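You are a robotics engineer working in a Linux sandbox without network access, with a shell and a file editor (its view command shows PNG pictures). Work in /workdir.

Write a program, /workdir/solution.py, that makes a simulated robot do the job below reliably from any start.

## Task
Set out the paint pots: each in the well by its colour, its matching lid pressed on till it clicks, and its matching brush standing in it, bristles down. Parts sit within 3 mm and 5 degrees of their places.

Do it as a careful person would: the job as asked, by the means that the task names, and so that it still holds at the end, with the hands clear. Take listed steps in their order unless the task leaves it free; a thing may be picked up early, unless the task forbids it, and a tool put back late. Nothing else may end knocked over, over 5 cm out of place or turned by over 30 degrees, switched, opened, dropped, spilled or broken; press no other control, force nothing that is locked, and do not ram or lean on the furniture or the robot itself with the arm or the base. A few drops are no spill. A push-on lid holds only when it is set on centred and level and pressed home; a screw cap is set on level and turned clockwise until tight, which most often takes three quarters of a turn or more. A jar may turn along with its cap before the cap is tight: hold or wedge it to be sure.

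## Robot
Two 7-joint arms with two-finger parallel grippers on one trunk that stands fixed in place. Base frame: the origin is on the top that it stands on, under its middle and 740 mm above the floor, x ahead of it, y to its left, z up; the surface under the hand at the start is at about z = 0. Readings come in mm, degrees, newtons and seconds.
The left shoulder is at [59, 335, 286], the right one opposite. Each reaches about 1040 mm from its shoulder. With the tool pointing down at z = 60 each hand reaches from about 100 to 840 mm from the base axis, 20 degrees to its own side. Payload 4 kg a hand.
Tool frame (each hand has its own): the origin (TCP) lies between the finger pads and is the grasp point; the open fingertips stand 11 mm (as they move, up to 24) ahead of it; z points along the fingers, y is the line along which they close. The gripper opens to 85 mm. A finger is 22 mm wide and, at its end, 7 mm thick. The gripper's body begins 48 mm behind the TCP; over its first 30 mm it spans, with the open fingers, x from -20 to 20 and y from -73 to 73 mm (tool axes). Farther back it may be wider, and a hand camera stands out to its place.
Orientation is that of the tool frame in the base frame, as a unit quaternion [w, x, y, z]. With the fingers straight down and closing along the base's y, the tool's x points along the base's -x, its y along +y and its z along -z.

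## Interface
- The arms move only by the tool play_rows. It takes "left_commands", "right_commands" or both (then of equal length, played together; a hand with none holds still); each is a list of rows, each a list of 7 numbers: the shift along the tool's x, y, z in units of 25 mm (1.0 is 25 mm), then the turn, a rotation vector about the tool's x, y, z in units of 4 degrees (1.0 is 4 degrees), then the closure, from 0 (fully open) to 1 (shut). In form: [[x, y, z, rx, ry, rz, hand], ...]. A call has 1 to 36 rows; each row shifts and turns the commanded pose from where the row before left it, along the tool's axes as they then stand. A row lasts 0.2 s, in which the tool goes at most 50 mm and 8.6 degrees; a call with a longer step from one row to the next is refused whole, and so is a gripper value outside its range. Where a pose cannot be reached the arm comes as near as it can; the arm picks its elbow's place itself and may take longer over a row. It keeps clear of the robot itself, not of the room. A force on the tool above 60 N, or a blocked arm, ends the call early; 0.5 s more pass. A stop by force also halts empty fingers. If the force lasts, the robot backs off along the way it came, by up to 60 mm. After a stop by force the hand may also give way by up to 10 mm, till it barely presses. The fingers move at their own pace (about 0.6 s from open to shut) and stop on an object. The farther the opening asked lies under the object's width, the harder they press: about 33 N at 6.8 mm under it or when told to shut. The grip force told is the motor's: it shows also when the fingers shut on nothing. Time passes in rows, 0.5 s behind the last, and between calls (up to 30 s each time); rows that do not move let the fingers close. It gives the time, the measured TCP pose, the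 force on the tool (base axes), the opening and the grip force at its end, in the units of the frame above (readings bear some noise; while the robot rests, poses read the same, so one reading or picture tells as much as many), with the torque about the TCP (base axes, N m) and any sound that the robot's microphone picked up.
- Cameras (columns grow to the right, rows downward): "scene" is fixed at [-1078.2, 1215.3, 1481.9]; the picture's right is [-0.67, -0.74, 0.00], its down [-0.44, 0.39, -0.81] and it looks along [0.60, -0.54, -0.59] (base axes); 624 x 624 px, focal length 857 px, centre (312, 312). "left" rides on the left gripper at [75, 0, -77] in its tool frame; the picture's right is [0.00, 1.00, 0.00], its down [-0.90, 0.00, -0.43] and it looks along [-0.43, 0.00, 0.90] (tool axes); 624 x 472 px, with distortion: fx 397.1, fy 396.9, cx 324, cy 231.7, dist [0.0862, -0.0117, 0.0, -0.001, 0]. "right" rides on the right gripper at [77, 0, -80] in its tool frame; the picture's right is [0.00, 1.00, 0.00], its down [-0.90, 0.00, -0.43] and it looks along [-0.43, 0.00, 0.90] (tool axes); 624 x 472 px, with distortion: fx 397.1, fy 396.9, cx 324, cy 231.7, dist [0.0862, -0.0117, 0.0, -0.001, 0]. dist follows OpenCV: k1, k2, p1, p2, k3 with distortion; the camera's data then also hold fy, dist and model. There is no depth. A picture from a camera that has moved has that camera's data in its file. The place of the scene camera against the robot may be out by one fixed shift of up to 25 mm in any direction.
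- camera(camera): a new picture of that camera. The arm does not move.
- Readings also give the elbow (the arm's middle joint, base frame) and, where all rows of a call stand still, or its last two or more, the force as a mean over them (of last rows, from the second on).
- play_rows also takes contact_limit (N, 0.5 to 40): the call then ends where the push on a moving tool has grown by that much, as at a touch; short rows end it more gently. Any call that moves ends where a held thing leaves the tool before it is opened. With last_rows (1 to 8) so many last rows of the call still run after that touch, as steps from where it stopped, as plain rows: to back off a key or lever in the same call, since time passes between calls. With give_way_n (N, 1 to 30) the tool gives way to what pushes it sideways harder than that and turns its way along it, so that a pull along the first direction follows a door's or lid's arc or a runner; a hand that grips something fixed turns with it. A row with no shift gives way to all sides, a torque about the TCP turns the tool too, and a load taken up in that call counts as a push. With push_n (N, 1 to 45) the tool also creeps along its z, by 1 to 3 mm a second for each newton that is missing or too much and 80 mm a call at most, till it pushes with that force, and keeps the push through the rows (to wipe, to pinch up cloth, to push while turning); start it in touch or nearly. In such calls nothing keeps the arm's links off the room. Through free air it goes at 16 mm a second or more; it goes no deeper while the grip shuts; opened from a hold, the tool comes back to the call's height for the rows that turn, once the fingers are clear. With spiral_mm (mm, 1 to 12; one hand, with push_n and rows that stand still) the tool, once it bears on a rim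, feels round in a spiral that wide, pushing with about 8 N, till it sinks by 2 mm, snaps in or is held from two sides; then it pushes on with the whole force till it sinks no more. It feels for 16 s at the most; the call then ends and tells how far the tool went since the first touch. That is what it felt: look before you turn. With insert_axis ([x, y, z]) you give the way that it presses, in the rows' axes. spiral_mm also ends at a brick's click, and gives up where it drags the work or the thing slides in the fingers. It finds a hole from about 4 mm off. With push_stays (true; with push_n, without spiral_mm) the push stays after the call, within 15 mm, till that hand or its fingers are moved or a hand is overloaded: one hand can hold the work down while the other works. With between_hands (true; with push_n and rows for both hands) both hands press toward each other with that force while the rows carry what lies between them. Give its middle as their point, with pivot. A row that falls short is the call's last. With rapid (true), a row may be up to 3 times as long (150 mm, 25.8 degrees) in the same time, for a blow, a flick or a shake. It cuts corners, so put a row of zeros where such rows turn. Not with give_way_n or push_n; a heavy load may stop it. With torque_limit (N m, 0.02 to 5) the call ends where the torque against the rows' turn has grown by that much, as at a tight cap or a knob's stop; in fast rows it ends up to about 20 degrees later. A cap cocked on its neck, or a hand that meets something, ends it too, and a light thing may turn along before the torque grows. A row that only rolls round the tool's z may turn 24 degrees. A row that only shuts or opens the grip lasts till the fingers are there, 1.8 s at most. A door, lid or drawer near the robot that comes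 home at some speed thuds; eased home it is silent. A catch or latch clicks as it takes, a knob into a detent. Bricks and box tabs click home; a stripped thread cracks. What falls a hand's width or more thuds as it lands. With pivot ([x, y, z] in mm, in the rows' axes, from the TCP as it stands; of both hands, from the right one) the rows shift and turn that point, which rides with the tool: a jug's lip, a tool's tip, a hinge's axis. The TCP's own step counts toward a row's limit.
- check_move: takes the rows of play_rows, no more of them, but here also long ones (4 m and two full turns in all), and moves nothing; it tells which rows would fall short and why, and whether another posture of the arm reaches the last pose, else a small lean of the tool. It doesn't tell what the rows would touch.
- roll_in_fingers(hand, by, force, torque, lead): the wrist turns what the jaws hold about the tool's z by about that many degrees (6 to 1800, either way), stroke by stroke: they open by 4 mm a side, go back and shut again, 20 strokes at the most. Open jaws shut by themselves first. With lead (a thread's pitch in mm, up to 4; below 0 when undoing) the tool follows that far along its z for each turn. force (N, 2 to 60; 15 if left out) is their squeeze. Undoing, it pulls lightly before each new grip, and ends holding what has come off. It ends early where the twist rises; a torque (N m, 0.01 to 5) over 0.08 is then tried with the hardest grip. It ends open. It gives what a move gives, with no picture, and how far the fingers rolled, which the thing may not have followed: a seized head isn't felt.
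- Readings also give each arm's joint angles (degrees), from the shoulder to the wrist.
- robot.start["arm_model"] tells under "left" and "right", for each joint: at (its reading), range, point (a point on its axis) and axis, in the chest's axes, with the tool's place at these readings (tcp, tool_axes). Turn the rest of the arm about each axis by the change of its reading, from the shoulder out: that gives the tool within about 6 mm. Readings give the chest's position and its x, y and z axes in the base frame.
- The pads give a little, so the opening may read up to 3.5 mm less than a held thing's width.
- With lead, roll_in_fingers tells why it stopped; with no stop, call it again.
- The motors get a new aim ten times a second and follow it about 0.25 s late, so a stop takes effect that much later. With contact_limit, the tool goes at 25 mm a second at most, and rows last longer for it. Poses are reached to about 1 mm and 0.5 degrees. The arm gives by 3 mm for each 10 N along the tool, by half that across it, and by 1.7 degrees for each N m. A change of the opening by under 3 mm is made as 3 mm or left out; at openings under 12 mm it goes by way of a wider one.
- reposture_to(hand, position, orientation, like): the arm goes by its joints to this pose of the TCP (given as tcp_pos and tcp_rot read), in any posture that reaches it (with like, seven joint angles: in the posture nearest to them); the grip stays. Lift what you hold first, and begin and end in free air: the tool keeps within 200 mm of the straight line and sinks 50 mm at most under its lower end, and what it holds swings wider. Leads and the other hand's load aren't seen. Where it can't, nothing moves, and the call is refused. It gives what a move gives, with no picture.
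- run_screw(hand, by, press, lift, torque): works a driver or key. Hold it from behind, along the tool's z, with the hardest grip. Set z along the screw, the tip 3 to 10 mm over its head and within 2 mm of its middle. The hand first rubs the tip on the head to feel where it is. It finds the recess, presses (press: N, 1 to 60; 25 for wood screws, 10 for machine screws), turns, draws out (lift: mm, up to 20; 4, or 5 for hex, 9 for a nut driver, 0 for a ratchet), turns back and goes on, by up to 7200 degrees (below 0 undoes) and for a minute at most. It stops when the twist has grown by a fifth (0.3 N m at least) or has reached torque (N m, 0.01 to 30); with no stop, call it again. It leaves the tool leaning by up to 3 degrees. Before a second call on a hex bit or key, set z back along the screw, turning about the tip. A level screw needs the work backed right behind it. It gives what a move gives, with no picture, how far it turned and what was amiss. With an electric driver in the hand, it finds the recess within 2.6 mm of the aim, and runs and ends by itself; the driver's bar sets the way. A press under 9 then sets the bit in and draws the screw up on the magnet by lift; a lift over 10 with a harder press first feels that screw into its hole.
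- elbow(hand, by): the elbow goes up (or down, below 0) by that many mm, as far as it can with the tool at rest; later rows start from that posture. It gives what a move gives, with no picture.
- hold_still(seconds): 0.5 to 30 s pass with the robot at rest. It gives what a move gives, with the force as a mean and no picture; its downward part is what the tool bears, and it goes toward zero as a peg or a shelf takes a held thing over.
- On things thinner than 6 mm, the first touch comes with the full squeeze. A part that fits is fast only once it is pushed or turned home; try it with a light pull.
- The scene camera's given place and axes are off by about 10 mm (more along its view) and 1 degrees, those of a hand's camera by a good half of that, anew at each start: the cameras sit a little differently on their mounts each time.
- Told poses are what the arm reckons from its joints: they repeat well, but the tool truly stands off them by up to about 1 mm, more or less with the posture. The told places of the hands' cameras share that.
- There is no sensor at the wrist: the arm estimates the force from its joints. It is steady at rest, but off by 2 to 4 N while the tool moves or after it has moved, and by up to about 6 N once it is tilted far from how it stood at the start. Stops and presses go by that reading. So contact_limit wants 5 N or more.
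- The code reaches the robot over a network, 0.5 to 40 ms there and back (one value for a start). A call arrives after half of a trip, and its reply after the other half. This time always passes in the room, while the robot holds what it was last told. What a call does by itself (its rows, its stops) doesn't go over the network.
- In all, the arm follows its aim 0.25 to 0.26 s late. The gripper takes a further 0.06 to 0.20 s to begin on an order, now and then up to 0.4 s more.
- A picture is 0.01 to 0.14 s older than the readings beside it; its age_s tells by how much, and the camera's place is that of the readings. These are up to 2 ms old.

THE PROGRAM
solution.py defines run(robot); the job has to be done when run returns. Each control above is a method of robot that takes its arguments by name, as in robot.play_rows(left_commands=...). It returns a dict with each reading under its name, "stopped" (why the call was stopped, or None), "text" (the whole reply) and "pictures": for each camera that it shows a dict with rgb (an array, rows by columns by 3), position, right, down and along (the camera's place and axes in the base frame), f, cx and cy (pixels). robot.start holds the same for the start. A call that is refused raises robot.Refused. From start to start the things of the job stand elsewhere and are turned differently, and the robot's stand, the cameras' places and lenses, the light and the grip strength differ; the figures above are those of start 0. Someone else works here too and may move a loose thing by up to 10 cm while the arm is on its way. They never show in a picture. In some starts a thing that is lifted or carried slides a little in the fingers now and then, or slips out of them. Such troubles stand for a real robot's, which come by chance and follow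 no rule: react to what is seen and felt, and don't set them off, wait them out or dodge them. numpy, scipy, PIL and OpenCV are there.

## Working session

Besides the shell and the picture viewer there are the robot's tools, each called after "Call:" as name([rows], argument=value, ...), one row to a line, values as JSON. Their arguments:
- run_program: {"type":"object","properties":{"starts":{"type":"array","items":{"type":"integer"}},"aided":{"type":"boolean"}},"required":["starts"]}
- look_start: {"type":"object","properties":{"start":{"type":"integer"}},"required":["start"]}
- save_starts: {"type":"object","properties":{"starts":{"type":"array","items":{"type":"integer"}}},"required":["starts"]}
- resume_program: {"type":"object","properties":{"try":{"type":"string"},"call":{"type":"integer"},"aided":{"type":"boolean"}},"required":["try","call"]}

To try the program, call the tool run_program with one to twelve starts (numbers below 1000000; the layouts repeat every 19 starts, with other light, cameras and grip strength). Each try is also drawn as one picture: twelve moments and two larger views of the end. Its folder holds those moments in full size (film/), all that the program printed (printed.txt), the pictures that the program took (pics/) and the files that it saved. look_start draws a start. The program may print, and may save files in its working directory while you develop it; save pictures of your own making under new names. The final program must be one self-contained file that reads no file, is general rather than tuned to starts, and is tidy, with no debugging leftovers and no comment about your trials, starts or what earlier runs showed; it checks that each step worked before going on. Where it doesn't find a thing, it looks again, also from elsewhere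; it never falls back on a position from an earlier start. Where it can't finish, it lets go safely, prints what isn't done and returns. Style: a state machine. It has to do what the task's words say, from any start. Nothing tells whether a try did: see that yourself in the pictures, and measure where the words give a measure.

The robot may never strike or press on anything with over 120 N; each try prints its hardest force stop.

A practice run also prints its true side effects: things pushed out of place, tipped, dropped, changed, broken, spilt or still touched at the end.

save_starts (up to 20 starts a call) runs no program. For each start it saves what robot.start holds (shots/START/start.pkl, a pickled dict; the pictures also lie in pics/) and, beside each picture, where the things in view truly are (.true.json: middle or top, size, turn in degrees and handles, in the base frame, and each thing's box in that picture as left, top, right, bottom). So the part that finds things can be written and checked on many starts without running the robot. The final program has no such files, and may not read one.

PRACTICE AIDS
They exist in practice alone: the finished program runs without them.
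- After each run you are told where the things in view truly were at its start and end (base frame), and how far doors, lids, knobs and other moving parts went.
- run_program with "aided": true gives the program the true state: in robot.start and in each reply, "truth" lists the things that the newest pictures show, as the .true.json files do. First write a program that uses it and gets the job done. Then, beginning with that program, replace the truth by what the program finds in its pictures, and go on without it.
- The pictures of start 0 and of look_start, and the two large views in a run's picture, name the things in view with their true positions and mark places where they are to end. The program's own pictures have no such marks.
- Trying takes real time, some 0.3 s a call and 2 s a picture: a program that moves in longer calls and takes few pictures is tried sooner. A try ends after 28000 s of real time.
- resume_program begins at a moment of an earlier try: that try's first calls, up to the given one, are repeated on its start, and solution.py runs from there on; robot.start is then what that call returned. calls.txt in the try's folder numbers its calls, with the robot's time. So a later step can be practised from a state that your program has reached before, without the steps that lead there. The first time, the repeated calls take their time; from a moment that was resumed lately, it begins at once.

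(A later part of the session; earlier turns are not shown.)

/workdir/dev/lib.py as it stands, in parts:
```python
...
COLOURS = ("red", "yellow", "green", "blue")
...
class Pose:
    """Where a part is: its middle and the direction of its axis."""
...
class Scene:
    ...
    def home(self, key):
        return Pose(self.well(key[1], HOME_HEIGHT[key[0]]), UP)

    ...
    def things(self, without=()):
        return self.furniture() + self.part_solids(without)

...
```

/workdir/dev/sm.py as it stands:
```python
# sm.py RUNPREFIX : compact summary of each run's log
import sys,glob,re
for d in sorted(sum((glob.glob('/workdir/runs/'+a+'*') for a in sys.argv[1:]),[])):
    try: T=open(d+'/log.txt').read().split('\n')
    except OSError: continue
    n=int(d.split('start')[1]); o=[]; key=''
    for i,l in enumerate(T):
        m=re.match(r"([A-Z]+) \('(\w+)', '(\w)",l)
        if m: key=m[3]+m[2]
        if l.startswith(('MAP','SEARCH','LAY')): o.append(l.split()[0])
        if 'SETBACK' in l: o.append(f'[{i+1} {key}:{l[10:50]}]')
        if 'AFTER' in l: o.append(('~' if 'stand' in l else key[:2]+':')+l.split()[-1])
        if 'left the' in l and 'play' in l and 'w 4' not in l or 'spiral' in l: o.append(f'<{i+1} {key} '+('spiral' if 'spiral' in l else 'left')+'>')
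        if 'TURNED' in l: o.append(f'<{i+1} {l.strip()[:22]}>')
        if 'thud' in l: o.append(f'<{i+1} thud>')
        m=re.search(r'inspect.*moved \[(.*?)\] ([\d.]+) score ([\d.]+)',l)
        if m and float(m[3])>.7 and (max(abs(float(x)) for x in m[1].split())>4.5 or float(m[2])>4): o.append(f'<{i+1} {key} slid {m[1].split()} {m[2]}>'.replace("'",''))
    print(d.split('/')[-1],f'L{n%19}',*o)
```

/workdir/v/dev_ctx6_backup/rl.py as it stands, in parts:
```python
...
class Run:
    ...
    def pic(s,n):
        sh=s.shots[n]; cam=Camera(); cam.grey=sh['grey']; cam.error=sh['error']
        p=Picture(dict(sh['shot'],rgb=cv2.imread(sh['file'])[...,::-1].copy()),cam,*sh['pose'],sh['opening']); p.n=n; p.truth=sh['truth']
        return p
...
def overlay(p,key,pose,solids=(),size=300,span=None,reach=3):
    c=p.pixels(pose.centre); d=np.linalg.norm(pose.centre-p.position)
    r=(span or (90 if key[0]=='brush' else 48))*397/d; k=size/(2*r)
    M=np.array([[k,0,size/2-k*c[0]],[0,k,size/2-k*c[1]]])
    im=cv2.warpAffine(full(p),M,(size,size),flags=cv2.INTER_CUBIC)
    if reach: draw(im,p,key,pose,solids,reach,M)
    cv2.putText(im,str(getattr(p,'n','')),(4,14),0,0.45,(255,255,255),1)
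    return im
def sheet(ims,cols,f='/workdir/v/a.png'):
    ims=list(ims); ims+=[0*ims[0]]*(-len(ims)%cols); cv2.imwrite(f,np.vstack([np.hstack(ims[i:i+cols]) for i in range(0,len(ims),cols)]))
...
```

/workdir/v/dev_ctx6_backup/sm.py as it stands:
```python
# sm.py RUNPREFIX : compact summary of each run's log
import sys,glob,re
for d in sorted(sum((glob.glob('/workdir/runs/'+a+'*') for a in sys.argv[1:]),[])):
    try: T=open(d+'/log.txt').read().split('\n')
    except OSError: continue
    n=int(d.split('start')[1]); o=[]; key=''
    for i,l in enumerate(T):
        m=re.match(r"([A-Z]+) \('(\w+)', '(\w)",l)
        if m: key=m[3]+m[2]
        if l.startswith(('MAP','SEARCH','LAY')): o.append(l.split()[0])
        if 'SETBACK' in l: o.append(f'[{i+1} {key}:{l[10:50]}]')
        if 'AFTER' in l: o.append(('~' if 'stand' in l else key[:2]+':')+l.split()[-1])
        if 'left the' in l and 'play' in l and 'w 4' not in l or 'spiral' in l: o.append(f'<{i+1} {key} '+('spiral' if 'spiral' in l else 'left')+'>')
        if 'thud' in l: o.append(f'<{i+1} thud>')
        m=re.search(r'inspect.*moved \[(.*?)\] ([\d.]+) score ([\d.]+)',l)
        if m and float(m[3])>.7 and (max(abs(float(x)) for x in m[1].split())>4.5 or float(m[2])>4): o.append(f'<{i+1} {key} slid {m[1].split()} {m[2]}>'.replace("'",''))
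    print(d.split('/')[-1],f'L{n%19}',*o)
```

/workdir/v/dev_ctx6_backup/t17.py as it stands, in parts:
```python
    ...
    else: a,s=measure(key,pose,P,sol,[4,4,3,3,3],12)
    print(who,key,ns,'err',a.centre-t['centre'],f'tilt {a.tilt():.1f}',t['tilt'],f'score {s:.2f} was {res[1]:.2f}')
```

Call:
run_program(starts=[601,602,603,604,605,606,607,608,609,610])

```text
start 601: the program ran to its end; ended at 1115 s after 685 calls; force stops 0; side effects: none; picture: runs/032_start601/film.png
truly, at the start (base frame, mm): red paint pot middle [366.0, 261.0, 30.0], turned 160.0 degrees; red chubby brush middle [403.0, -349.0, 24.0], turned -70.0 degrees; yellow paint pot middle [282.0, 272.0, 30.0], turned 128.0 degrees; yellow chubby brush middle [352.0, -208.0, 24.0], turned -70.0 degrees; green paint pot middle [254.0, 445.0, 30.0], turned 17.0 degrees; green chubby brush middle [386.0, -302.0, 24.0], turned -70.0 degrees; blue paint pot middle [161.0, 257.0, 30.0], turned 93.0 degrees; blue chubby brush middle [370.0, -257.0, 24.0], turned -70.0 degrees; red funnel lid middle [463.0, 84.0, 20.0], turned -43.0 degrees; yellow funnel lid middle [402.0, -100.0, 29.0], turned -88.0 degrees; green funnel lid middle [394.0, 140.0, 29.0], turned -88.0 degrees; blue funnel lid middle [399.0, -20.0, 29.0], turned -88.0 degrees; leaflet middle [637.0, 8.0, 133.0], turned -95.0 degrees; lid block middle [398.0, 20.0, 19.0], turned -88.0 degrees; brush rest middle [378.0, -280.0, 13.0], turned -70.0 degrees
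truly, at the end (base frame, mm): red paint pot middle [310.0, 140.0, 38.0], turned -171.0 degrees; red chubby brush middle [311.0, 138.0, 98.0], turned -23.0 degrees; yellow paint pot middle [310.0, 60.0, 38.0], turned 79.0 degrees; yellow chubby brush middle [310.0, 60.0, 98.0], turned -60.0 degrees; green paint pot middle [310.0, -20.0, 38.0], turned -13.0 degrees; green chubby brush middle [310.0, -20.0, 98.0], turned -59.0 degrees; blue paint pot middle [310.0, -100.0, 38.0], turned 83.0 degrees; blue chubby brush middle [310.0, -99.0, 98.0], turned -82.0 degrees; red funnel lid middle [310.0, 140.0, 50.0], turned -15.0 degrees; yellow funnel lid middle [310.0, 60.0, 50.0], turned -76.0 degrees; green funnel lid middle [310.0, -20.0, 50.0], turned -108.0 degrees; blue funnel lid middle [310.0, -100.0, 50.0], turned -108.0 degrees
All four paint pots are set out.

start 602: the program ran to its end; ended at 1338 s after 850 calls; force stops 0; side effects: none; picture: runs/032_start602/film.png
truly, at the start (base frame, mm): red paint pot middle [320.0, 194.0, 30.0], turned 28.0 degrees; red chubby brush middle [160.0, -548.0, 24.0], turned -95.0 degrees; yellow paint pot middle [346.0, 307.0, 30.0], turned -99.0 degrees; yellow chubby brush middle [173.0, -399.0, 24.0], turned -95.0 degrees; green paint pot middle [53.0, 192.0, 30.0], turned -160.0 degrees; green chubby brush middle [164.0, -498.0, 24.0], turned -95.0 degrees; blue paint pot middle [182.0, 159.0, 30.0], turned -130.0 degrees; blue chubby brush middle [169.0, -450.0, 24.0], turned -95.0 degrees; red funnel lid middle [400.0, -49.0, 23.0], turned -89.0 degrees; yellow funnel lid middle [330.0, -250.0, 29.0], turned -90.0 degrees; green funnel lid middle [292.0, 112.0, 23.0], turned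 97.0 degrees; blue funnel lid middle [330.0, -170.0, 29.0], turned -90.0 degrees; leaflet middle [554.0, -85.0, 133.0], turned -88.0 degrees; brush rest middle [166.0, -474.0, 13.0], turned -95.0 degrees; lid block middle [330.0, -130.0, 19.0], turned -90.0 degrees
truly, at the end (base frame, mm): red paint pot middle [210.0, -10.0, 38.0], turned 18.0 degrees; red chubby brush middle [208.0, -10.0, 98.0], turned -113.0 degrees; yellow paint pot middle [210.0, -90.0, 38.0], turned -89.0 degrees; yellow chubby brush middle [211.0, -90.0, 98.0], turned -93.0 degrees; green paint pot middle [210.0, -170.0, 38.0], turned 110.0 degrees; green chubby brush middle [211.0, -170.0, 98.0], turned -122.0 degrees; blue paint pot middle [210.0, -250.0, 38.0], turned -110.0 degrees; blue chubby brush middle [210.0, -250.0, 98.0], turned -138.0 degrees; red funnel lid middle [210.0, -10.0, 51.0], turned -80.0 degrees; yellow funnel lid middle [210.0, -90.0, 50.0], turned -59.0 degrees; green funnel lid middle [210.0, -170.0, 50.0], turned 107.0 degrees; blue funnel lid middle [210.0, -250.0, 50.0], turned -110.0 degrees
carry red brush: no free path for the right arm
All four paint pots are set out.

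start 603: the program ran to its end; ended at 985 s after 617 calls; force stops 0; side effects: none; picture: runs/032_start603/film.png
truly, at the start (base frame, mm): red paint pot middle [309.0, 233.0, 30.0], turned -26.0 degrees; red chubby brush middle [391.0, -375.0, 24.0], turned -94.0 degrees; yellow paint pot middle [481.0, 345.0, 30.0], turned -161.0 degrees; yellow chubby brush middle [401.0, -225.0, 24.0], turned -94.0 degrees; green paint pot middle [337.0, 312.0, 30.0], turned -180.0 degrees; green chubby brush middle [394.0, -325.0, 24.0], turned -94.0 degrees; blue paint pot middle [93.0, 188.0, 30.0], turned 56.0 degrees; blue chubby brush middle [398.0, -276.0, 24.0], turned -94.0 degrees; red funnel lid middle [414.0, 46.0, 29.0], turned -91.0 degrees; yellow funnel lid middle [456.0, -133.0, 27.0], turned -46.0 degrees; green funnel lid middle [443.0, 225.0, 23.0], turned -142.0 degrees; blue funnel lid middle [412.0, -34.0, 29.0], turned -91.0 degrees; brush rest middle [396.0, -301.0, 13.0], turned -94.0 degrees; lid block middle [413.0, 6.0, 19.0], turned -91.0 degrees; leaflet middle [653.0, 79.0, 133.0], turned -85.0 degrees
truly, at the end (base frame, mm): red paint pot middle [310.0, 140.0, 38.0], turned -21.0 degrees; red chubby brush middle [310.0, 139.0, 98.0], turned -51.0 degrees; yellow paint pot middle [310.0, 60.0, 38.0], turned 139.0 degrees; yellow chubby brush middle [311.0, 60.0, 98.0], turned 131.0 degrees; green paint pot middle [310.0, -20.0, 38.0], turned -120.0 degrees; green chubby brush middle [310.0, -21.0, 98.0], turned 124.0 degrees; blue paint pot middle [310.0, -100.0, 38.0], turned 7.0 degrees; blue chubby brush middle [310.0, -100.0, 98.0], turned 92.0 degrees; red funnel lid middle [310.0, 140.0, 50.0],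 turned -81.0 degrees; yellow funnel lid middle [310.0, 60.0, 50.0], turned -6.0 degrees; green funnel lid middle [310.0, -20.0, 50.0], turned -172.0 degrees; blue funnel lid middle [310.0, -100.0, 50.0], turned -108.0 degrees
All four paint pots are set out.

start 604: the program ran to its end; ended at 1066 s after 650 calls; force stops 0; side effects: none; picture: runs/032_start604/film.png
truly, at the start (base frame, mm): red paint pot middle [235.0, 98.0, 30.0], turned -174.0 degrees; red chubby brush middle [335.0, -544.0, 24.0], turned -101.0 degrees; yellow paint pot middle [261.0, 237.0, 30.0], turned -42.0 degrees; yellow chubby brush middle [365.0, -397.0, 24.0], turned -101.0 degrees; green paint pot middle [117.0, 227.0, 30.0], turned -6.0 degrees; green chubby brush middle [345.0, -495.0, 24.0], turned -101.0 degrees; blue paint pot middle [98.0, 78.0, 30.0], turned 137.0 degrees; blue chubby brush middle [355.0, -448.0, 24.0], turned -101.0 degrees; red funnel lid middle [419.0, -130.0, 28.0], turned -73.0 degrees; yellow funnel lid middle [351.0, -297.0, 29.0], turned -97.0 degrees; green funnel lid middle [401.0, 81.0, 23.0], turned 159.0 degrees; blue funnel lid middle [361.0, -218.0, 29.0], turned -97.0 degrees; leaflet middle [618.0, -126.0, 133.0], turned -91.0 degrees; brush rest middle [350.0, -471.0, 13.0], turned -101.0 degrees; lid block middle [366.0, -178.0, 19.0], turned -97.0 degrees
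truly, at the end (base frame, mm): red paint pot middle [260.0, -10.0, 38.0], turned 165.0 degrees; red chubby brush middle [262.0, -9.0, 98.0], turned -122.0 degrees; yellow paint pot middle [260.0, -90.0, 38.0], turned -122.0 degrees; yellow chubby brush middle [262.0, -90.0, 98.0], turned -62.0 degrees; green paint pot middle [260.0, -170.0, 38.0], turned -26.0 degrees; green chubby brush middle [261.0, -171.0, 98.0], turned -114.0 degrees; blue paint pot middle [260.0, -250.0, 38.0], turned 146.0 degrees; blue chubby brush middle [259.0, -249.0, 98.0], turned 177.0 degrees; red funnel lid middle [260.0, -10.0, 50.0], turned -14.0 degrees; yellow funnel lid middle [260.0, -90.0, 50.0], turned -96.0 degrees; green funnel lid middle [260.0, -170.0, 50.0], turned 151.0 degrees; blue funnel lid middle [260.0, -250.0, 50.0], turned -96.0 degrees
All four paint pots are set out.

start 605: the program ran to its end; ended at 994 s after 634 calls; force stops 0; side effects: none; picture: runs/032_start605/film.png
truly, at the start (base frame, mm): red paint pot middle [371.0, 304.0, 30.0], turned 144.0 degrees; red chubby brush middle [361.0, -411.0, 24.0], turned -122.0 degrees; yellow paint pot middle [224.0, 459.0, 30.0], turned 59.0 degrees; yellow chubby brush middle [440.0, -283.0, 24.0], turned -122.0 degrees; green paint pot middle [328.0, 425.0, 30.0], turned -81.0 degrees; green chubby brush middle [388.0, -368.0, 24.0], turned -122.0 degrees; blue chubby brush middle [413.0, -327.0, 24.0], turned -122.0 degrees; red funnel lid middle [444.0, 36.0, 29.0], turned -82.0 degrees; yellow funnel lid middle [465.0, -123.0, 29.0], turned -82.0 degrees; green funnel lid middle [434.0, 115.0, 29.0], turned -82.0 degrees; blue funnel lid middle [455.0, -43.0, 29.0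], turned -82.0 degrees; lid block middle [450.0, -4.0, 19.0], turned -82.0 degrees; leaflet middle [649.0, -18.0, 133.0], turned -86.0 degrees; brush rest middle [400.0, -347.0, 13.0], turned -122.0 degrees
truly, at the end (base frame, mm): red paint pot middle [310.0, 140.0, 38.0], turned 144.0 degrees; red chubby brush middle [311.0, 139.0, 98.0], turned -51.0 degrees; yellow paint pot middle [310.0, 60.0, 38.0], turned 79.0 degrees; yellow chubby brush middle [310.0, 60.0, 98.0], turned 131.0 degrees; green paint pot middle [310.0, -20.0, 38.0], turned -81.0 degrees; green chubby brush middle [311.0, -21.0, 98.0], turned 122.0 degrees; blue paint pot middle [310.0, -100.0, 38.0], turned -123.0 degrees; blue chubby brush middle [308.0, -100.0, 98.0], turned 96.0 degrees; red funnel lid middle [310.0, 140.0, 50.0], turned -53.0 degrees; yellow funnel lid middle [310.0, 60.0, 50.0], turned -22.0 degrees; green funnel lid middle [310.0, -20.0, 50.0], turned -123.0 degrees; blue funnel lid middle [310.0, -100.0, 50.0], turned -100.0 degrees
All four paint pots are set out.

start 606: the program ran to its end; ended at 1260 s after 784 calls; force stops 0; side effects: none; picture: runs/032_start606/film.png
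truly, at the start (base frame, mm): red paint pot middle [390.0, 259.0, 30.0], turned -72.0 degrees; red chubby brush middle [342.0, -420.0, 24.0], turned -58.0 degrees; yellow paint pot middle [514.0, 368.0, 30.0], turned 45.0 degrees; yellow chubby brush middle [261.0, -293.0, 24.0], turned -58.0 degrees; green paint pot middle [350.0, 444.0, 30.0], turned 50.0 degrees; green chubby brush middle [315.0, -378.0, 24.0], turned -58.0 degrees; blue paint pot middle [304.0, 273.0, 30.0], turned 132.0 degrees; blue chubby brush middle [289.0, -337.0, 24.0], turned -58.0 degrees; red funnel lid middle [474.0, 38.0, 29.0], turned -90.0 degrees; yellow funnel lid middle [474.0, -122.0, 29.0], turned -90.0 degrees; green funnel lid middle [473.0, 221.0, 23.0], turned -173.0 degrees; blue funnel lid middle [474.0, -42.0, 29.0], turned -90.0 degrees; lid block middle [474.0, -2.0, 19.0], turned -90.0 degrees; leaflet middle [631.0, -21.0, 133.0], turned -92.0 degrees; brush rest middle [302.0, -357.0, 13.0], turned -58.0 degrees
truly, at the end (base frame, mm): red paint pot middle [310.0, 140.0, 38.0], turned -32.0 degrees; red chubby brush middle [310.0, 140.0, 98.0], turned -37.0 degrees; yellow paint pot middle [310.0, 60.0, 38.0], turned -4.0 degrees; yellow chubby brush middle [309.0, 60.0, 98.0], turned 133.0 degrees; green paint pot middle [310.0, -20.0, 38.0], turned 4.0 degrees; green chubby brush middle [311.0, -20.0, 98.0], turned 85.0 degrees; blue paint pot middle [310.0, -100.0, 38.0], turned 132.0 degrees; blue chubby brush middle [310.0, -101.0, 98.0], turned -147.0 degrees; red funnel lid middle [310.0, 140.0, 50.0], turned -51.0 degrees; yellow funnel lid middle [310.0, 60.0, 50.0], turned -60.0 degrees; green funnel lid middle [310.0, -20.0, 50.0], turned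 30.0 degrees; blue funnel lid middle [310.0, -100.0, 50.0], turned -118.0 degrees
carry green pot: the left arm was stopped: stopped (left hand): the held thing left the tool; the commanded pose is now the measured one
something on the table has moved
All four paint pots are set out.

start 607: the program ran to its end; ended at 1034 s after 646 calls; force stops 0; side effects: none; picture: runs/032_start607/film.png
truly, at the start (base frame, mm): red paint pot middle [396.0, 245.0, 30.0], turned 175.0 degrees; red chubby brush middle [301.0, -460.0, 24.0], turned -59.0 degrees; yellow chubby brush middle [223.0, -332.0, 24.0], turned -59.0 degrees; green chubby brush middle [275.0, -418.0, 24.0], turned -59.0 degrees; blue paint pot middle [286.0, 321.0, 30.0], turned 94.0 degrees; blue chubby brush middle [250.0, -377.0, 24.0], turned -59.0 degrees; red funnel lid middle [396.0, -8.0, 29.0], turned -79.0 degrees; yellow funnel lid middle [428.0, -165.0, 29.0], turned -79.0 degrees; green funnel lid middle [307.0, 222.0, 23.0], turned -155.0 degrees; blue funnel lid middle [412.0, -87.0, 29.0], turned -79.0 degrees; lid block middle [404.0, -48.0, 19.0], turned -79.0 degrees; leaflet middle [627.0, -94.0, 133.0], turned -91.0 degrees; brush rest middle [262.0, -397.0, 13.0], turned -59.0 degrees
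truly, at the end (base frame, mm): red paint pot middle [260.0, 90.0, 38.0], turned 130.0 degrees; red chubby brush middle [260.0, 89.0, 98.0], turned -120.0 degrees; yellow paint pot middle [260.0, 10.0, 38.0], turned 102.0 degrees; yellow chubby brush middle [260.0, 10.0, 98.0], turned -104.0 degrees; green paint pot middle [260.0, -70.0, 38.0], turned -13.0 degrees; green chubby brush middle [259.0, -69.0, 98.0], turned -113.0 degrees; blue paint pot middle [260.0, -150.0, 38.0], turned 76.0 degrees; blue chubby brush middle [259.0, -151.0, 98.0], turned -141.0 degrees; red funnel lid middle [260.0, 90.0, 50.0], turned -65.0 degrees; yellow funnel lid middle [260.0, 10.0, 50.0], turned -19.0 degrees; green funnel lid middle [260.0, -70.0, 50.0], turned 136.0 degrees; blue funnel lid middle [260.0, -150.0, 50.0], turned -93.0 degrees
All four paint pots are set out.

start 608: the program ran to its end; ended at 1120 s after 671 calls; force stops 0; side effects: none; picture: runs/032_start608/film.png
truly, at the start (base frame, mm): red paint pot middle [365.0, 172.0, 30.0], turned -107.0 degrees; red chubby brush middle [229.0, -446.0, 24.0], turned -100.0 degrees; yellow paint pot middle [427.0, 354.0, 30.0], turned -87.0 degrees; yellow chubby brush middle [255.0, -298.0, 24.0], turned -100.0 degrees; green paint pot middle [357.0, 431.0, 30.0], turned 91.0 degrees; green chubby brush middle [238.0, -397.0, 24.0], turned -100.0 degrees; blue chubby brush middle [246.0, -349.0, 24.0], turned -100.0 degrees; red funnel lid middle [406.0, 33.0, 28.0], turned 12.0 degrees; yellow funnel lid middle [405.0, -207.0, 28.0], turned 158.0 degrees; green funnel lid middle [308.0, 290.0, 23.0], turned -109.0 degrees; blue funnel lid middle [359.0, -114.0, 29.0], turned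 -90.0 degrees; lid block middle [360.0, -74.0, 19.0], turned -90.0 degrees; leaflet middle [606.0, 51.0, 133.0], turned -88.0 degrees; brush rest middle [242.0, -373.0, 13.0], turned -100.0 degrees
truly, at the end (base frame, mm): red paint pot middle [260.0, 90.0, 38.0], turned -78.0 degrees; red chubby brush middle [262.0, 90.0, 98.0], turned -41.0 degrees; yellow paint pot middle [260.0, 10.0, 38.0], turned 173.0 degrees; yellow chubby brush middle [262.0, 11.0, 98.0], turned 129.0 degrees; green paint pot middle [260.0, -70.0, 38.0], turned -20.0 degrees; green chubby brush middle [262.0, -70.0, 98.0], turned -106.0 degrees; blue paint pot middle [260.0, -150.0, 38.0], turned 84.0 degrees; blue chubby brush middle [260.0, -150.0, 98.0], turned 70.0 degrees; red funnel lid middle [260.0, 90.0, 50.0], turned 51.0 degrees; yellow funnel lid middle [260.0, 10.0, 50.0], turned -142.0 degrees; green funnel lid middle [260.0, -70.0, 50.0], turned 156.0 degrees; blue funnel lid middle [260.0, -150.0, 50.0], turned -111.0 degrees
pick red pot: it did not come up with the hand
All four paint pots are set out.

start 609: the program ran to its end; ended at 2301 s after 1177 calls; force stops 0; side effects: none; picture: runs/032_start609/film.png
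truly, at the start (base frame, mm): red paint pot middle [364.0, 212.0, 30.0], turned -16.0 degrees; red chubby brush middle [296.0, -470.0, 24.0], turned -98.0 degrees; yellow paint pot middle [209.0, 261.0, 30.0], turned -117.0 degrees; yellow chubby brush middle [318.0, -321.0, 24.0], turned -98.0 degrees; green paint pot middle [208.0, 361.0, 30.0], turned -108.0 degrees; green chubby brush middle [303.0, -420.0, 24.0], turned -98.0 degrees; blue chubby brush middle [310.0, -372.0, 24.0], turned -98.0 degrees; red funnel lid middle [392.0, -54.0, 20.0], turned -106.0 degrees; yellow funnel lid middle [318.0, -224.0, 29.0], turned -93.0 degrees; green funnel lid middle [305.0, 103.0, 29.0], turned -172.0 degrees; blue funnel lid middle [323.0, -144.0, 29.0], turned -93.0 degrees; leaflet middle [533.0, -79.0, 133.0], turned -90.0 degrees; brush rest middle [307.0, -396.0, 13.0], turned -98.0 degrees; lid block middle [325.0, -104.0, 19.0], turned -93.0 degrees
truly, at the end (base frame, mm): red paint pot middle [210.0, 40.0, 38.0], turned -26.0 degrees; red chubby brush middle [211.0, 40.0, 98.0], turned -60.0 degrees; yellow paint pot middle [210.0, -40.0, 38.0], turned 173.0 degrees; yellow chubby brush middle [211.0, -39.0, 98.0], turned -59.0 degrees; green paint pot middle [210.0, -120.0, 38.0], turned -38.0 degrees; green chubby brush middle [210.0, -120.0, 98.0], turned -118.0 degrees; blue paint pot middle [210.0, -200.0, 38.0], turned 12.0 degrees; blue chubby brush middle [209.0, -200.0, 98.0], turned 160.0 degrees; red funnel lid middle [210.0, 40.0, 50.0], turned -93.0 degrees; yellow funnel lid middle [210.0, -40.0, 50.0], turned -103.0 degrees; green funnel lid middle [210.0, -120.0, 50.0], turned 121.0 degrees; blue funnel lid middle [210.0, -200.0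, 50.0], turned -93.0 degrees
press red lid: it does not sit centred and level in its place
All four paint pots are set out.

start 610: the program ran to its end; ended at 1079 s after 662 calls; force stops 0; side effects: none; picture: runs/032_start610/film.png
truly, at the start (base frame, mm): red paint pot middle [486.0, 256.0, 30.0], turned -48.0 degrees; red chubby brush middle [294.0, -406.0, 24.0], turned -60.0 degrees; yellow paint pot middle [395.0, 317.0, 30.0], turned 131.0 degrees; yellow chubby brush middle [220.0, -275.0, 24.0], turned -60.0 degrees; green paint pot middle [193.0, 411.0, 30.0], turned -43.0 degrees; green chubby brush middle [269.0, -362.0, 24.0], turned -60.0 degrees; blue paint pot middle [265.0, 251.0, 30.0], turned -147.0 degrees; blue chubby brush middle [246.0, -320.0, 24.0], turned -60.0 degrees; red funnel lid middle [432.0, 10.0, 29.0], turned -78.0 degrees; yellow funnel lid middle [476.0, -213.0, 20.0], turned 107.0 degrees; green funnel lid middle [477.0, 104.0, 20.0], turned -103.0 degrees; blue funnel lid middle [449.0, -68.0, 29.0], turned -78.0 degrees; leaflet middle [653.0, -61.0, 133.0], turned -84.0 degrees; lid block middle [441.0, -29.0, 19.0], turned -78.0 degrees; brush rest middle [258.0, -341.0, 13.0], turned -60.0 degrees
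truly, at the end (base frame, mm): red paint pot middle [310.0, 140.0, 38.0], turned -110.0 degrees; red chubby brush middle [311.0, 141.0, 98.0], turned -33.0 degrees; yellow paint pot middle [310.0, 60.0, 38.0], turned 108.0 degrees; yellow chubby brush middle [312.0, 59.0, 98.0], turned 148.0 degrees; green paint pot middle [310.0, -20.0, 38.0], turned -23.0 degrees; green chubby brush middle [311.0, -20.0, 98.0], turned 119.0 degrees; blue chubby brush middle [310.0, -98.0, 98.0], turned -140.0 degrees; red funnel lid middle [310.0, 140.0, 50.0], turned -46.0 degrees; yellow funnel lid middle [310.0, 60.0, 50.0], turned 164.0 degrees; green funnel lid middle [310.0, -20.0, 50.0], turned -120.0 degrees
pick red pot: it did not come up with the hand
All four paint pots are set out.
```

```bash
cd /workdir; python3 dev/sm.py 032
```

```text
032_start601 L12 MAP
032_start602 L13 MAP [367 rbrush:no free path for the right arm]
032_start603 L14 MAP <92 ypot slid [-1.5, 1.3, -8.4] 0.7>
032_start604 L15 MAP
032_start605 L16 MAP
032_start606 L17 MAP <121 thud> [122 gpot:the left arm was stopped: stopped (left ] MAP <170 gpot slid [0.2, -0.2, 0.2] 5.4> MAP
032_start607 L18 MAP
032_start608 L0 MAP [58 rpot:it did not come up with the hand] MAP
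032_start609 L1 MAP <205 rlid slid [-8.2, -14.7, -0.3] 1.8> <216 rlid slid [-5.8, -6.8, -10.5] 8.4> <219 rlid slid [-4., -3.3, -16.7] 7.8> <223 thud> [229 rlid:it does not sit centred and level in its] MAP LAY LAY LAY LAY LAY LAY LAY
032_start610 L2 MAP [54 rpot:it did not come up with the hand] MAP
```

```bash
cd /workdir; sed -n 183,232p runs/032_start609/log.txt | cut -c1-230; grep -n "plan \|^LAY\|^FIND" runs/032_start609/log.txt | sed -n 8,60p | cut -c1-150
```

```text
   plan left 16 -9 lean -60.0 cost 6.1 to [210.5  39.2  50.5]
PICK ('lid', 'red') cpu 21
  #210 t384 repo r  [ 361.2 -329.3  635.8] F [-1.1  0.9  0. ] w 85.0 0.0 
  #211 t386 repo l  [505.3 127.8 414.2] F [-1.   1.2  1.4] w 85.0 0.0 
  #212 t388 repo l  [406.9 -58.4 110.3] F [-0.2  1.4  0. ] w 85.0 0.0 
  #213 t389 play l  [406.9 -58.4 110.3] F [-0.2  1.4 -0.1] w 76.3 0.1 
   pick ('lid', 'red') pics [209, 215] at [391.7 -54.8  20.7] ax [49.7  4.4 28.1] moved [-1.1  0.1  0.7] 0.8 score 0.90
  #216 t392 play l  [405.8 -58.2  82. ] F [1.1 0.6 0.2] w 76.3 0.1 
  #217 t394 play l {'contact_limit': 6} [405.3 -54.6  37. ] F [0.6 1.  0.4] w 76.3 0.1 
  #218 t395 play l  [405.3 -54.6  37.5] F [0.7 0.7 1.2] w 53.5 18.2 
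  #219 t397 play l  [405.6 -54.7 130.9] F [ 0.3  0.4 -1.6] w 53.5 18.6 
CARRY ('lid', 'red') cpu 22
  #220 t402 repo l  [286.6   7.3 168.8] F [ 1.1  0.5 -2.6] w 53.5 18.4 
  #221 t407 repo l  [214.7  47.  137.1] F [-0.3  1.1 -2.1] w 53.5 19.0 
   register 223 [ 0.3 -1.1 -0.2]
   inspect ('lid', 'red') pics [223] at [210.7  38.4 116.9] ax [-0.1  0.3 57.3] moved [ 0.1 -1.2  0.3] 0.3 score 0.74
INSERT ('lid', 'red') cpu 22
  #224 t412 play l {'contact_limit': 6} [213.9  47.4  86. ] F [0.2 1.7 0.3] w 56.7 33.8 
   register 226 [-0.  -2.6 -1. ]
   inspect ('lid', 'red') pics [226] at [209.2  38.2  65. ] ax [ 0.3  0.8 57.3] moved [-0.6 -0.8 -0.8] 0.9 score 0.61
   inspect ('lid', 'red') pics [226] at [210.7  34.2  52. ] ax [ 0.5 -2.1 57.3] moved [ 0.9 -4.7 -6.8] 2.0 score 0.53
   inspect ('lid', 'red') pics [226] at [206.9  38.8  51.8] ax [-1.2 -0.9 57.3] moved [-2.8 -0.1  0.1] 1.6 score 0.54
   inspect ('lid', 'red') pics [226] at [201.6  24.3  44.5] ax [-0.9 -1.5 57.3] moved [ -8.2 -14.7  -0.3] 1.8 score 0.81
  #227 t415 play l {'contact_limit': 6} [222.   62.4 105.3] F [-0.8  1.  -2.5] w 56.7 34.2 stopped in row 6 (left hand): the force on the tool changed by as much as was asked; the commanded pose now lies on the row's line, as far 
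   register 229 [-0.2 -2.3 -0.8]
   inspect ('lid', 'red') pics [229] at [203.8  28.4  43.5] ax [-6.4 -9.6 56.1] moved [-5.2 -9.7 -7.2] 11.9 score 0.67
   inspect ('lid', 'red') pics [229] at [201.8  25.   44.2] ax [ 1.2  3.  57.2] moved [ -7.2 -13.    0.5] 3.0 score 0.69
   inspect ('lid', 'red') pics [229] at [204.9  30.2  43.1] ax [ -7.2 -11.1  55.8] moved [ -7.4 -13.6  -4.8] 3.6 score 0.55
   inspect ('lid', 'red') pics [229] at [201.4  24.4  44. ] ax [ 1.5  3.6 57.2] moved [-4.6 -8.4 -3.7] 6.4 score 0.70
  #230 t418 play l {'contact_limit': 6} [230.2  72.8 129.1] F [-0.1  0.6 -2. ] w 56.7 33.7 
   register 232 [ 0.7 -0.6  0.1]
   inspect ('lid', 'red') pics [232] at [204.2  29.1  41.4] ax [ 0.4  0.8 57.3] moved [-7.1 -9.9 -9.5] 1.2 score 0.54
   inspect ('lid', 'red') pics [232] at [204.   28.5  41. ] ax [ 0.9  1.3 57.3] moved [ -7.4 -10.5  -2.9] 1.8 score 0.58
   inspect ('lid', 'red') pics [232] at [200.7  23.6  39.7] ax [ 0.6  1.2 57.3] moved [ -5.8  -6.8 -10.5] 8.4 score 0.91
  #233 t422 play l {'contact_limit': 6} [240.2  86.1 156.4] F [-0.1  0.4 -1.5] w 56.7 34.2 
   register 235 [ 0.9 -0.3  0.3]
   inspect ('lid', 'red') pics [235] at [200.9  24.   36.9] ax [ 0.9  1.4 57.3] moved [ -4.   -3.3 -16.7] 7.8 score 0.76
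  #236 t424 play l  [247.9  98.  184. ] F [ 1.   0.8 -2.5] w 56.7 34.4 
  #237 t426 play l {'contact_limit': 6} [248.2  98.  170. ] F [-0.5  0.9  0. ] w 56.7 34.4 
RELEASE ('lid', 'red') cpu 24
  #238 t427 play l  [248.2  98.  169.9] F [-0.4  0.9  0.1] w 75.6 0.0  heard: thud
  #239 t428 play l  [267.1 129.1 196.3] F [-0.2  0.6 -3.1] w 75.6 0.1 
PRESS ('lid', 'red') cpu 24
  #240 t431 repo l  [210.1  39.1 144.9] F [0.1 1.8 0.2] w 75.6 0.0 
  #241 t432 play l  [210.4  39.4 145.1] F [-0.3  1.7  0. ] w 75.6 0.0 
   register 243 [ 0.7 -0.2 -0.1]
  SETBACK it does not sit centred and level in its place
RECOVER ('lid', 'red') cpu 24
MAP ('lid', 'red') cpu 24
  #244 t436 repo l  [ 85.9 170.4 381.1] F [-0.3 -0.5 -0.4] w 75.6 0.1 
149:   plan right 20 -6 lean -15.0 cost 1.5 to [ 209.2 -200.8   38. ]
179:FIND ('lid', 'red') cpu 20
183:   plan left 16 -9 lean -60.0 cost 6.1 to [210.5  39.2  50.5]
253:FIND ('lid', 'red') cpu 34
260:   plan right -6 -15 lean -120.0 cost 15.1 to [380. 300.  29.]
271:LAY ('lid', 'red') cpu 103
284:FIND ('lid', 'red') cpu 104
291:   plan right -6 -15 lean -120.0 cost 15.1 to [380. 300.  29.]
302:LAY ('lid', 'red') cpu 172
315:FIND ('lid', 'red') cpu 173
322:   plan right -6 -15 lean -120.0 cost 15.1 to [380. 300.  29.]
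333:LAY ('lid', 'red') cpu 235
347:FIND ('lid', 'red') cpu 236
357:   plan right -6 -15 lean -120.0 cost 15.1 to [380. 300.  29.]
368:LAY ('lid', 'red') cpu 299
382:FIND ('lid', 'red') cpu 300
391:   plan right -6 -15 lean -120.0 cost 15.1 to [380. 300.  29.]
402:LAY ('lid', 'red') cpu 360
415:FIND ('lid', 'red') cpu 361
422:   plan right -6 -15 lean -120.0 cost 15.1 to [380. 300.  29.]
433:LAY ('lid', 'red') cpu 416
447:FIND ('lid', 'red') cpu 417
454:   plan left -6 -15 lean -120.0 cost 15.1 to [380. 300.  29.]
466:LAY ('lid', 'red') cpu 473
481:FIND ('lid', 'red') cpu 474
491:   plan right 16 -4 lean 0.0 cost 2.5 to [210.5  39.2  50.5]
533:FIND ('lid', 'yellow') cpu 477
537:   plan left 16 -14.5 lean 0.0 cost 3.0 to [210.  -40.8  50.5]
577:FIND ('lid', 'green') cpu 478
584:   plan left 16 -14.5 lean 45.0 cost 6.5 to [ 209.6 -120.8   50.5]
624:FIND ('lid', 'blue') cpu 482
629:   plan left 16 -14.5 lean 0.0 cost 2.8 to [ 209.2 -200.8   50.5]
669:FIND ('brush', 'red') cpu 483
675:   plan left 12 -21 lean -75.0 cost 3.8 to [210.5  39.2  98. ]
818:FIND ('brush', 'yellow') cpu 490
822:   plan left 12 -21 lean -60.0 cost 4.1 to [210.  -40.8  98. ]
939:FIND ('brush', 'green') cpu 499
946:   plan right 22 -21 lean 90.0 cost 5.2 to [ 209.6 -120.8   98. ]
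1006:FIND ('brush', 'blue') cpu 508
1010:   plan right 12 -21 lean 90.0 cost 6.0 to [ 209.2 -200.8   98. ]
```

View /workdir/runs/032_start610/film/11_1079s.png

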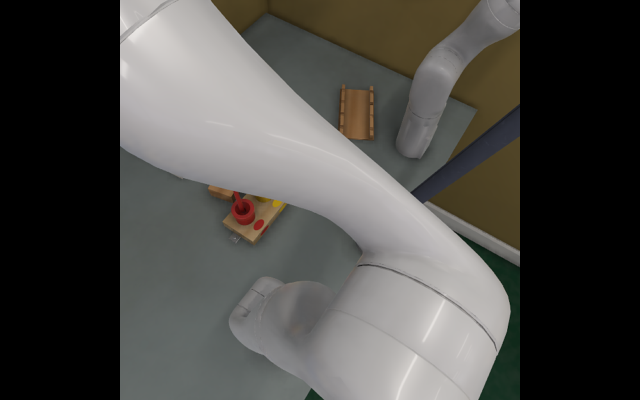

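```bash
cd /workdir; sed -n 250,300p runs/032_start609/log.txt | cut -c1-200; sed -n 454,492p runs/032_start609/log.txt | cut -c1-200;  python3 dev/rl.py 032_start609 0.7 3 223 226 229 243
```

```text
  #288 t514 repo r  [312.1 -60.  330.7] F [ 0.1 -0.5  1.1] w 85.0 0.0 
[-160.  692. -680.  516.] [ 325.2 -105.4   -3.6] [ 304.6 -397.4   -8.9] [436.9 -80.6  -0.6] {'rlid': ([254.0, 247.0, 23.0], 179), 'blid': ([323.0, -145.0, 29.0], 0), 'rbrush': ([295.0, -470.0, 26.0], 
CHOOSE  cpu 34
FIND ('lid', 'red') cpu 34
  #291 t529 repo r  [ 396.1 -183.9  477.3] F [ 0.   0.2 -0.3] w 85.0 0.1 
  #292 t536 repo r  [ 360.5 -329.   635. ] F [1.  1.4 1.8] w 85.0 0.0 
  #293 t539 repo l  [261.1 216.1 197.2] F [1.4 0.4 0.9] w 85.0 0.1 
   locate ('lid', 'red') pics [295] at [253.5 245.7  24.7] ax [  0.    0.2 -57.3] moved [-0.6 -1.5  2.1] 0.2 score 0.90
  #296 t545 repo l  [275.  265.8 196.5] F [0.  0.2 0.5] w 85.0 0.1 
   locate ('lid', 'red') pics [298, 295] at [253.8 246.7  24.2] ax [ -0.2   0.  -57.3] moved [0.3 1.  1.7] 0.2 score 0.92
   plan right -6 -15 lean -120.0 cost 15.1 to [380. 300.  29.]
PICK ('lid', 'red') cpu 103
  #299 t584 repo l  [360.6 328.5 635.2] F [1.1 1.3 0.2] w 85.0 0.1 
  #300 t589 repo r  [498.8  90.2 366.7] F [-0.5 -0.2  0.2] w 85.0 0.1 
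  #301 t593 repo r  [228.  201.8 113.8] F [-0.1  0.4 -0.1] w 85.0 0.1 
  #302 t594 play r  [228.3 201.4 115.1] F [-1.7  1.4 -0.5] w 26.9 0.1 
   pick ('lid', 'red') pics [295, 298, 304] at [253.8 246.5  24.3] ax [ -0.3   0.3 -57.3] moved [ 0.  -0.2  1.8] 0.4 score 0.92
  #305 t597 play r  [228.1 201.6  58.1] F [-1.3  1.1  0.8] w 26.9 0.0 
  #306 t599 play r {'contact_limit': 6} [248.1 234.8  36.3] F [-1.5  0.9  0.5] w 26.9 0.1 
  #307 t600 play r  [247.4 235.6  36.1] F [-1.6  1.3 -0.1] w 19.6 33.7 
  #308 t602 play r  [248.  235.5 129.5] F [-1.4  1.3 -1.4] w 19.6 33.6 
LAY ('lid', 'red') cpu 103
  #309 t607 repo r  [307.8 224.  233.7] F [-0.8  1.3 -0.5] w 19.6 33.8 
  #310 t611 repo r  [380.3 283.2 127.3] F [-1.  -0.2 -0.4] w 19.6 34.0 
   register 312 [0. 0. 0.]
   inspect ('lid', 'red') pics [312] at [381.8 295.1 118.4] ax [-0.2 55.9 12.5] moved [ 1.5 -4.3  0.1] 1.3 score 0.60
   inspect ('lid', 'red') pics [312] at [381.3 297.3 123.7] ax [-0.2 32.2 47.4] moved [1.  0.3 2.1] 1.8 score 0.76
  #313 t616 play r {'contact_limit': 6} [379.3 291.   81. ] F [ 0.3 -0.1  1.6] w 19.6 33.7 
  #314 t618 play r {'contact_limit': 6} [379.5 291.5  53.9] F [-0.4 -0.1  1.3] w 19.6 33.7 stopped in row 8 (right hand): the force on the tool changed by as much as was asked; the commanded pose now 
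  #315 t619 play r {'contact_limit': 6} [379.5 291.4  53.9] F [-0.5 -0.1  1.4] w 19.6 33.8 stopped in row 3 (right hand): the force on the tool changed by as much as was asked; the commanded pose now 
  #316 t620 play r  [379.5 291.3  53.7] F [-0.4  0.2  0.8] w 27.3 0.1 
  #317 t621 play r  [379.1 290.   99. ] F [-0.4 -0.4 -0.1] w 27.3 0.1 
  #318 t622 play r  [378.5 289.9 117.2] F [-1.2 -0.4  0.1] w 27.3 0.0 
CHOOSE  cpu 104
FIND ('lid', 'red') cpu 104
  #319 t628 repo r  [550.5 -42.5 463.9] F [-1.4  0.   0.4] w 27.3 0.2 
  #320 t635 repo r  [ 360.5 -329.2  635.8] F [-0.9 -0.2 -0.8] w 27.3 0.0 
  #321 t637 repo l  [388.2 268.3 215.6] F [-0.2  0.9  0.9] w 85.0 0.0 
   locate ('lid', 'red') pics [323] at [381.8 325.8  24.3] ax [  0.    0.1 -57.3] moved [-0.1 -1.   1.8] 0.1 score 0.91
  #324 t644 repo l  [403.8 346.3 196.5] F [-0.4 -0.1 -0.4] w 85.0 0.2 
   locate ('lid', 'red') pics [326, 323] at [382.1 326.6  24. ] ax [ -0.2   0.  -57.3] moved [0.3 0.9 1.5] 0.2 score 0.92
   plan right -6 -15 lean -120.0 cost 15.1 to [380. 300.  29.]
PICK ('lid', 'red') cpu 172
  #327 t682 repo l  [360.8 328.5 634.8] F [-1.   0.8  0.5] w 85.0 0.1 
  #328 t686 repo r  [581.5  33.6 408.5] F [-0.1  0.9 -0.5] w 27.3 0.2 
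  #329 t690 repo r  [355.5 281.7 114.3] F [-0.9  1.   0.2] w 27.3 0.0 
  #330 t691 play r  [356.1 281.7 114.9] F [-0.8  0.9  0.4] w 27.3 0.0 
   pick ('lid', 'red') pics [323, 326, 332] at [382.3 326.3  24.2] ax [ -0.3   0.3 -57.3] moved [ 0.2 -0.3  1.7] 0.4 score 0.93
  #333 t693 play r  [356.8 280.9  58.6] F [-1.4  0.5 -0.6] w 27.3 0.1 
  #334 t695 play r {'contact_limit': 6} [375.9 314.7  36.4] F [-1.7  0.3 -0.1] w 27.3 0.1 
  #335 t696 play r  [375.7 314.6  36.3] F [-2.2  0.8 -0.4] w 19.6 32.8 
   plan left -6 -15 lean -120.0 cost 15.1 to [380. 300.  29.]
PICK ('lid', 'red') cpu 473
  #467 t1156 repo l  [328.6 354.2 197.2] F [ 1.6  1.1 -0.5] w 85.0 0.1 
  #468 t1160 repo l  [486.6 182.1 149.3] F [-1.2  1.5  2.2] w 85.0 0.0 
  #469 t1164 repo l  [351.4 359.7 184.7] F [ 1.   0.9 -1.7] w 85.0 0.0 
  #470 t1165 repo l  [351.8 288.9 113.8] F [ 0.6  2.4 -0.1] w 85.0 0.0 
  #471 t1167 play l  [351.6 289.3 114.5] F [ 0.   0.8 -0.3] w 26.9 0.0 
   pick ('lid', 'red') pics [463, 466, 473] at [377.2 334.1  24.3] ax [ -0.    0.2 -57.3] moved [-0.3 -0.4  1.8] 0.2 score 0.92
  #474 t1169 play l  [351.2 289.2  58.3] F [0.5 1.5 1.5] w 26.9 0.1 
  #475 t1171 play l {'contact_limit': 6} [370.8 323.4  36. ] F [-0.1 -0.5  0.7] w 26.9 0.1 
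  #476 t1173 play l  [370.7 323.3  36.1] F [-0.2 -0.3  1.3] w 19.6 33.8 
  #477 t1174 play l  [370.4 323.7 129.2] F [ 0.7  0.6 -1.1] w 19.6 33.6 
LAY ('lid', 'red') cpu 473
  #478 t1177 repo l  [440.6 323.6 199.3] F [-0.2  0.2 -1.2] w 19.6 33.9 
  #479 t1180 repo l  [556.8 289.  156.3] F [1.5 1.5 1.3] w 19.6 34.2 
  #480 t1183 repo l  [558.2 240.7 171.6] F [-0.2  2.2  1. ] w 19.6 33.7 
  #481 t1185 repo l  [502.6 227.  226.3] F [1.1 1.7 0.1] w 19.6 34.0 
  #482 t1187 repo l  [379.3 316.1 127.2] F [ 0.4  2.  -0.8] w 19.6 33.5 
   register 484 [ 1.1 -0.8  0.1]
   inspect ('lid', 'red') pics [484] at [380.3 300.  117.7] ax [ -0.2 -55.6  13.9] moved [ 1.   0.2 -0.5] 0.3 score 0.77
  #485 t1191 play l {'contact_limit': 6} [379.  316.8  78.3] F [ 0.2  1.3 -0.6] w 19.6 34.2 
  #486 t1193 play l {'contact_limit': 6} [378.9 316.6  35.1] F [0.7 1.6 1.6] w 19.6 33.8 stopped in row 11 (left hand): the force on the tool changed by as much as was asked; the commanded pose now li
  #487 t1194 play l {'contact_limit': 6} [378.9 316.7  35.1] F [0.7 2.  0.5] w 19.6 34.1 stopped in row 2 (left hand): the force on the tool changed by as much as was asked; the commanded pose now lie
  #488 t1195 play l  [378.8 316.7  35.1] F [ 0.8  1.7 -0.1] w 26.9 0.1 
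  #489 t1197 play l  [378.8 348.2  67.9] F [ 0.   1.  -1.6] w 26.9 0.1 
  #490 t1198 play l  [379.  347.8 117.7] F [ 1.1  1.  -1.8] w 26.9 0.2 
CHOOSE  cpu 474
FIND ('lid', 'red') cpu 474
  #491 t1200 repo l  [395.1 325.9 200. ] F [-0.5  1.4 -0.9] w 26.9 0.1 
  #492 t1202 play l  [395.  325.8 200.1] F [-0.5  1.5 -1.1] w 85.0 0.0 
   locate ('lid', 'red') pics [494] at [378.  307.7  23.7] ax [ -2.2 -54.8  16.6] moved [-1.9  7.1 -1.9] 3.5 score 0.85
  #495 t1209 repo l  [393.  279.  197.9] F [1.2 1.5 0.2] w 85.0 0.1 
   locate ('lid', 'red') pics [494, 497] at [377.3 304.2  21.9] ax [  0.3 -50.7  26.7] moved [-0.7 -3.5 -1.8] 11.2 score 0.85
   locate ('lid', 'red') pics [497, 494] at [377.  304.3  20.5] ax [  0.9 -49.8  28.3] moved [6.9 1.5 0.5] 30.2 score 0.90
  #498 t1213 repo l  [316.  268.5 182.3] F [1.  1.2 0.6] w 85.0 0.0 
   locate ('lid', 'red') pics [500, 497, 494] at [376.9 304.1  20.4] ax [  0.7 -49.6  28.7] moved [-0.1 -0.2  0.4] 0.1 score 0.92
   locate ('lid', 'red') pics [500, 497, 494] at [376.9 304.1  20.4] ax [  0.8 -49.7  28.6] moved [7.7 2.1 0.4] 35.4 score 0.92
   plan right 16 -4 lean 0.0 cost 2.5 to [210.5  39.2  50.5]
PICK ('lid', 'red') cpu 476
```

View /workdir/v/a.png

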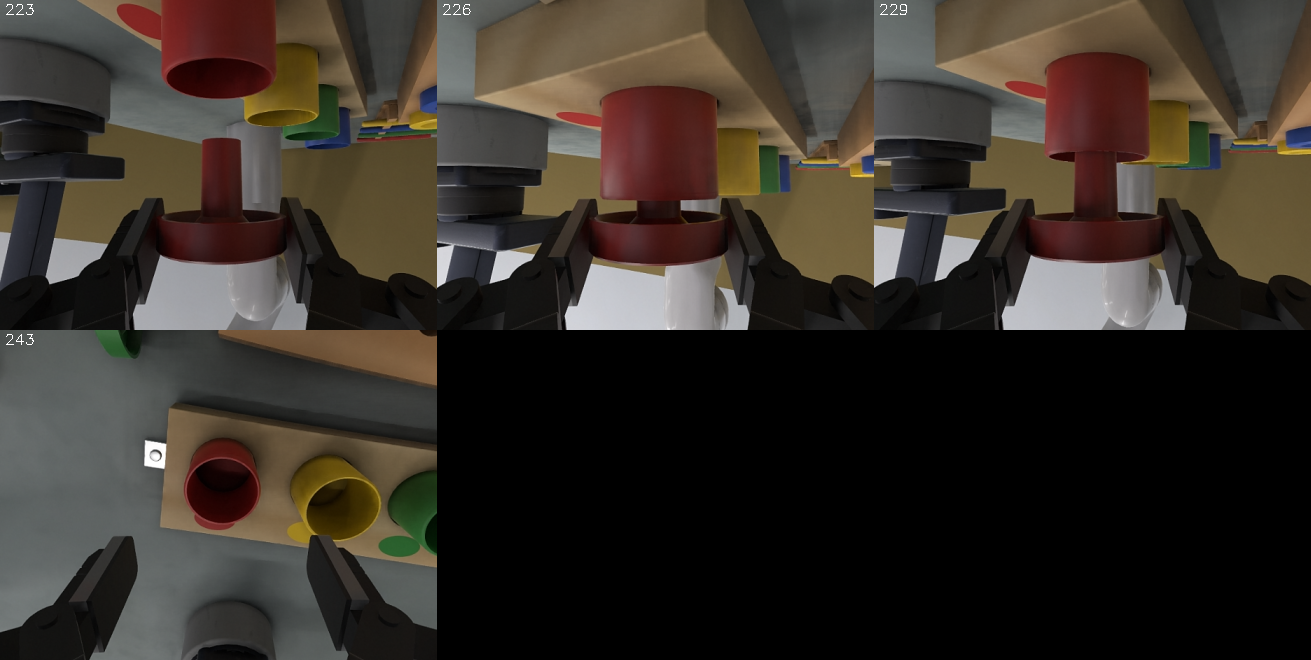

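```bash
cd /workdir/dev; cat > t55.py <<'P'
from rl import *
r=Run('032_start609'); ims=[]
for who,key,pose,res,pics in r.d['mlog']:
    if who=='inspect' and key==('lid','red') and pics[0][0] in (223,226,312,484):
        p=r.pic(pics[0][0]); p.position=pics[0][1]; P=Pose(**res[0])
        sc=replace(r.scene); sc.parts={k:sc.home(k) for k in product(['pot'],COLOURS)}
        im=overlay(p,key,P,sc.things(),size=380,span=55); cv2.putText(im,f'{res[1]:.2f}',(4,34),0,0.6,(255,255,255),1); ims.append(im)
sheet(ims,4)
P
python3 t55.py
```

```text
(no output)
```

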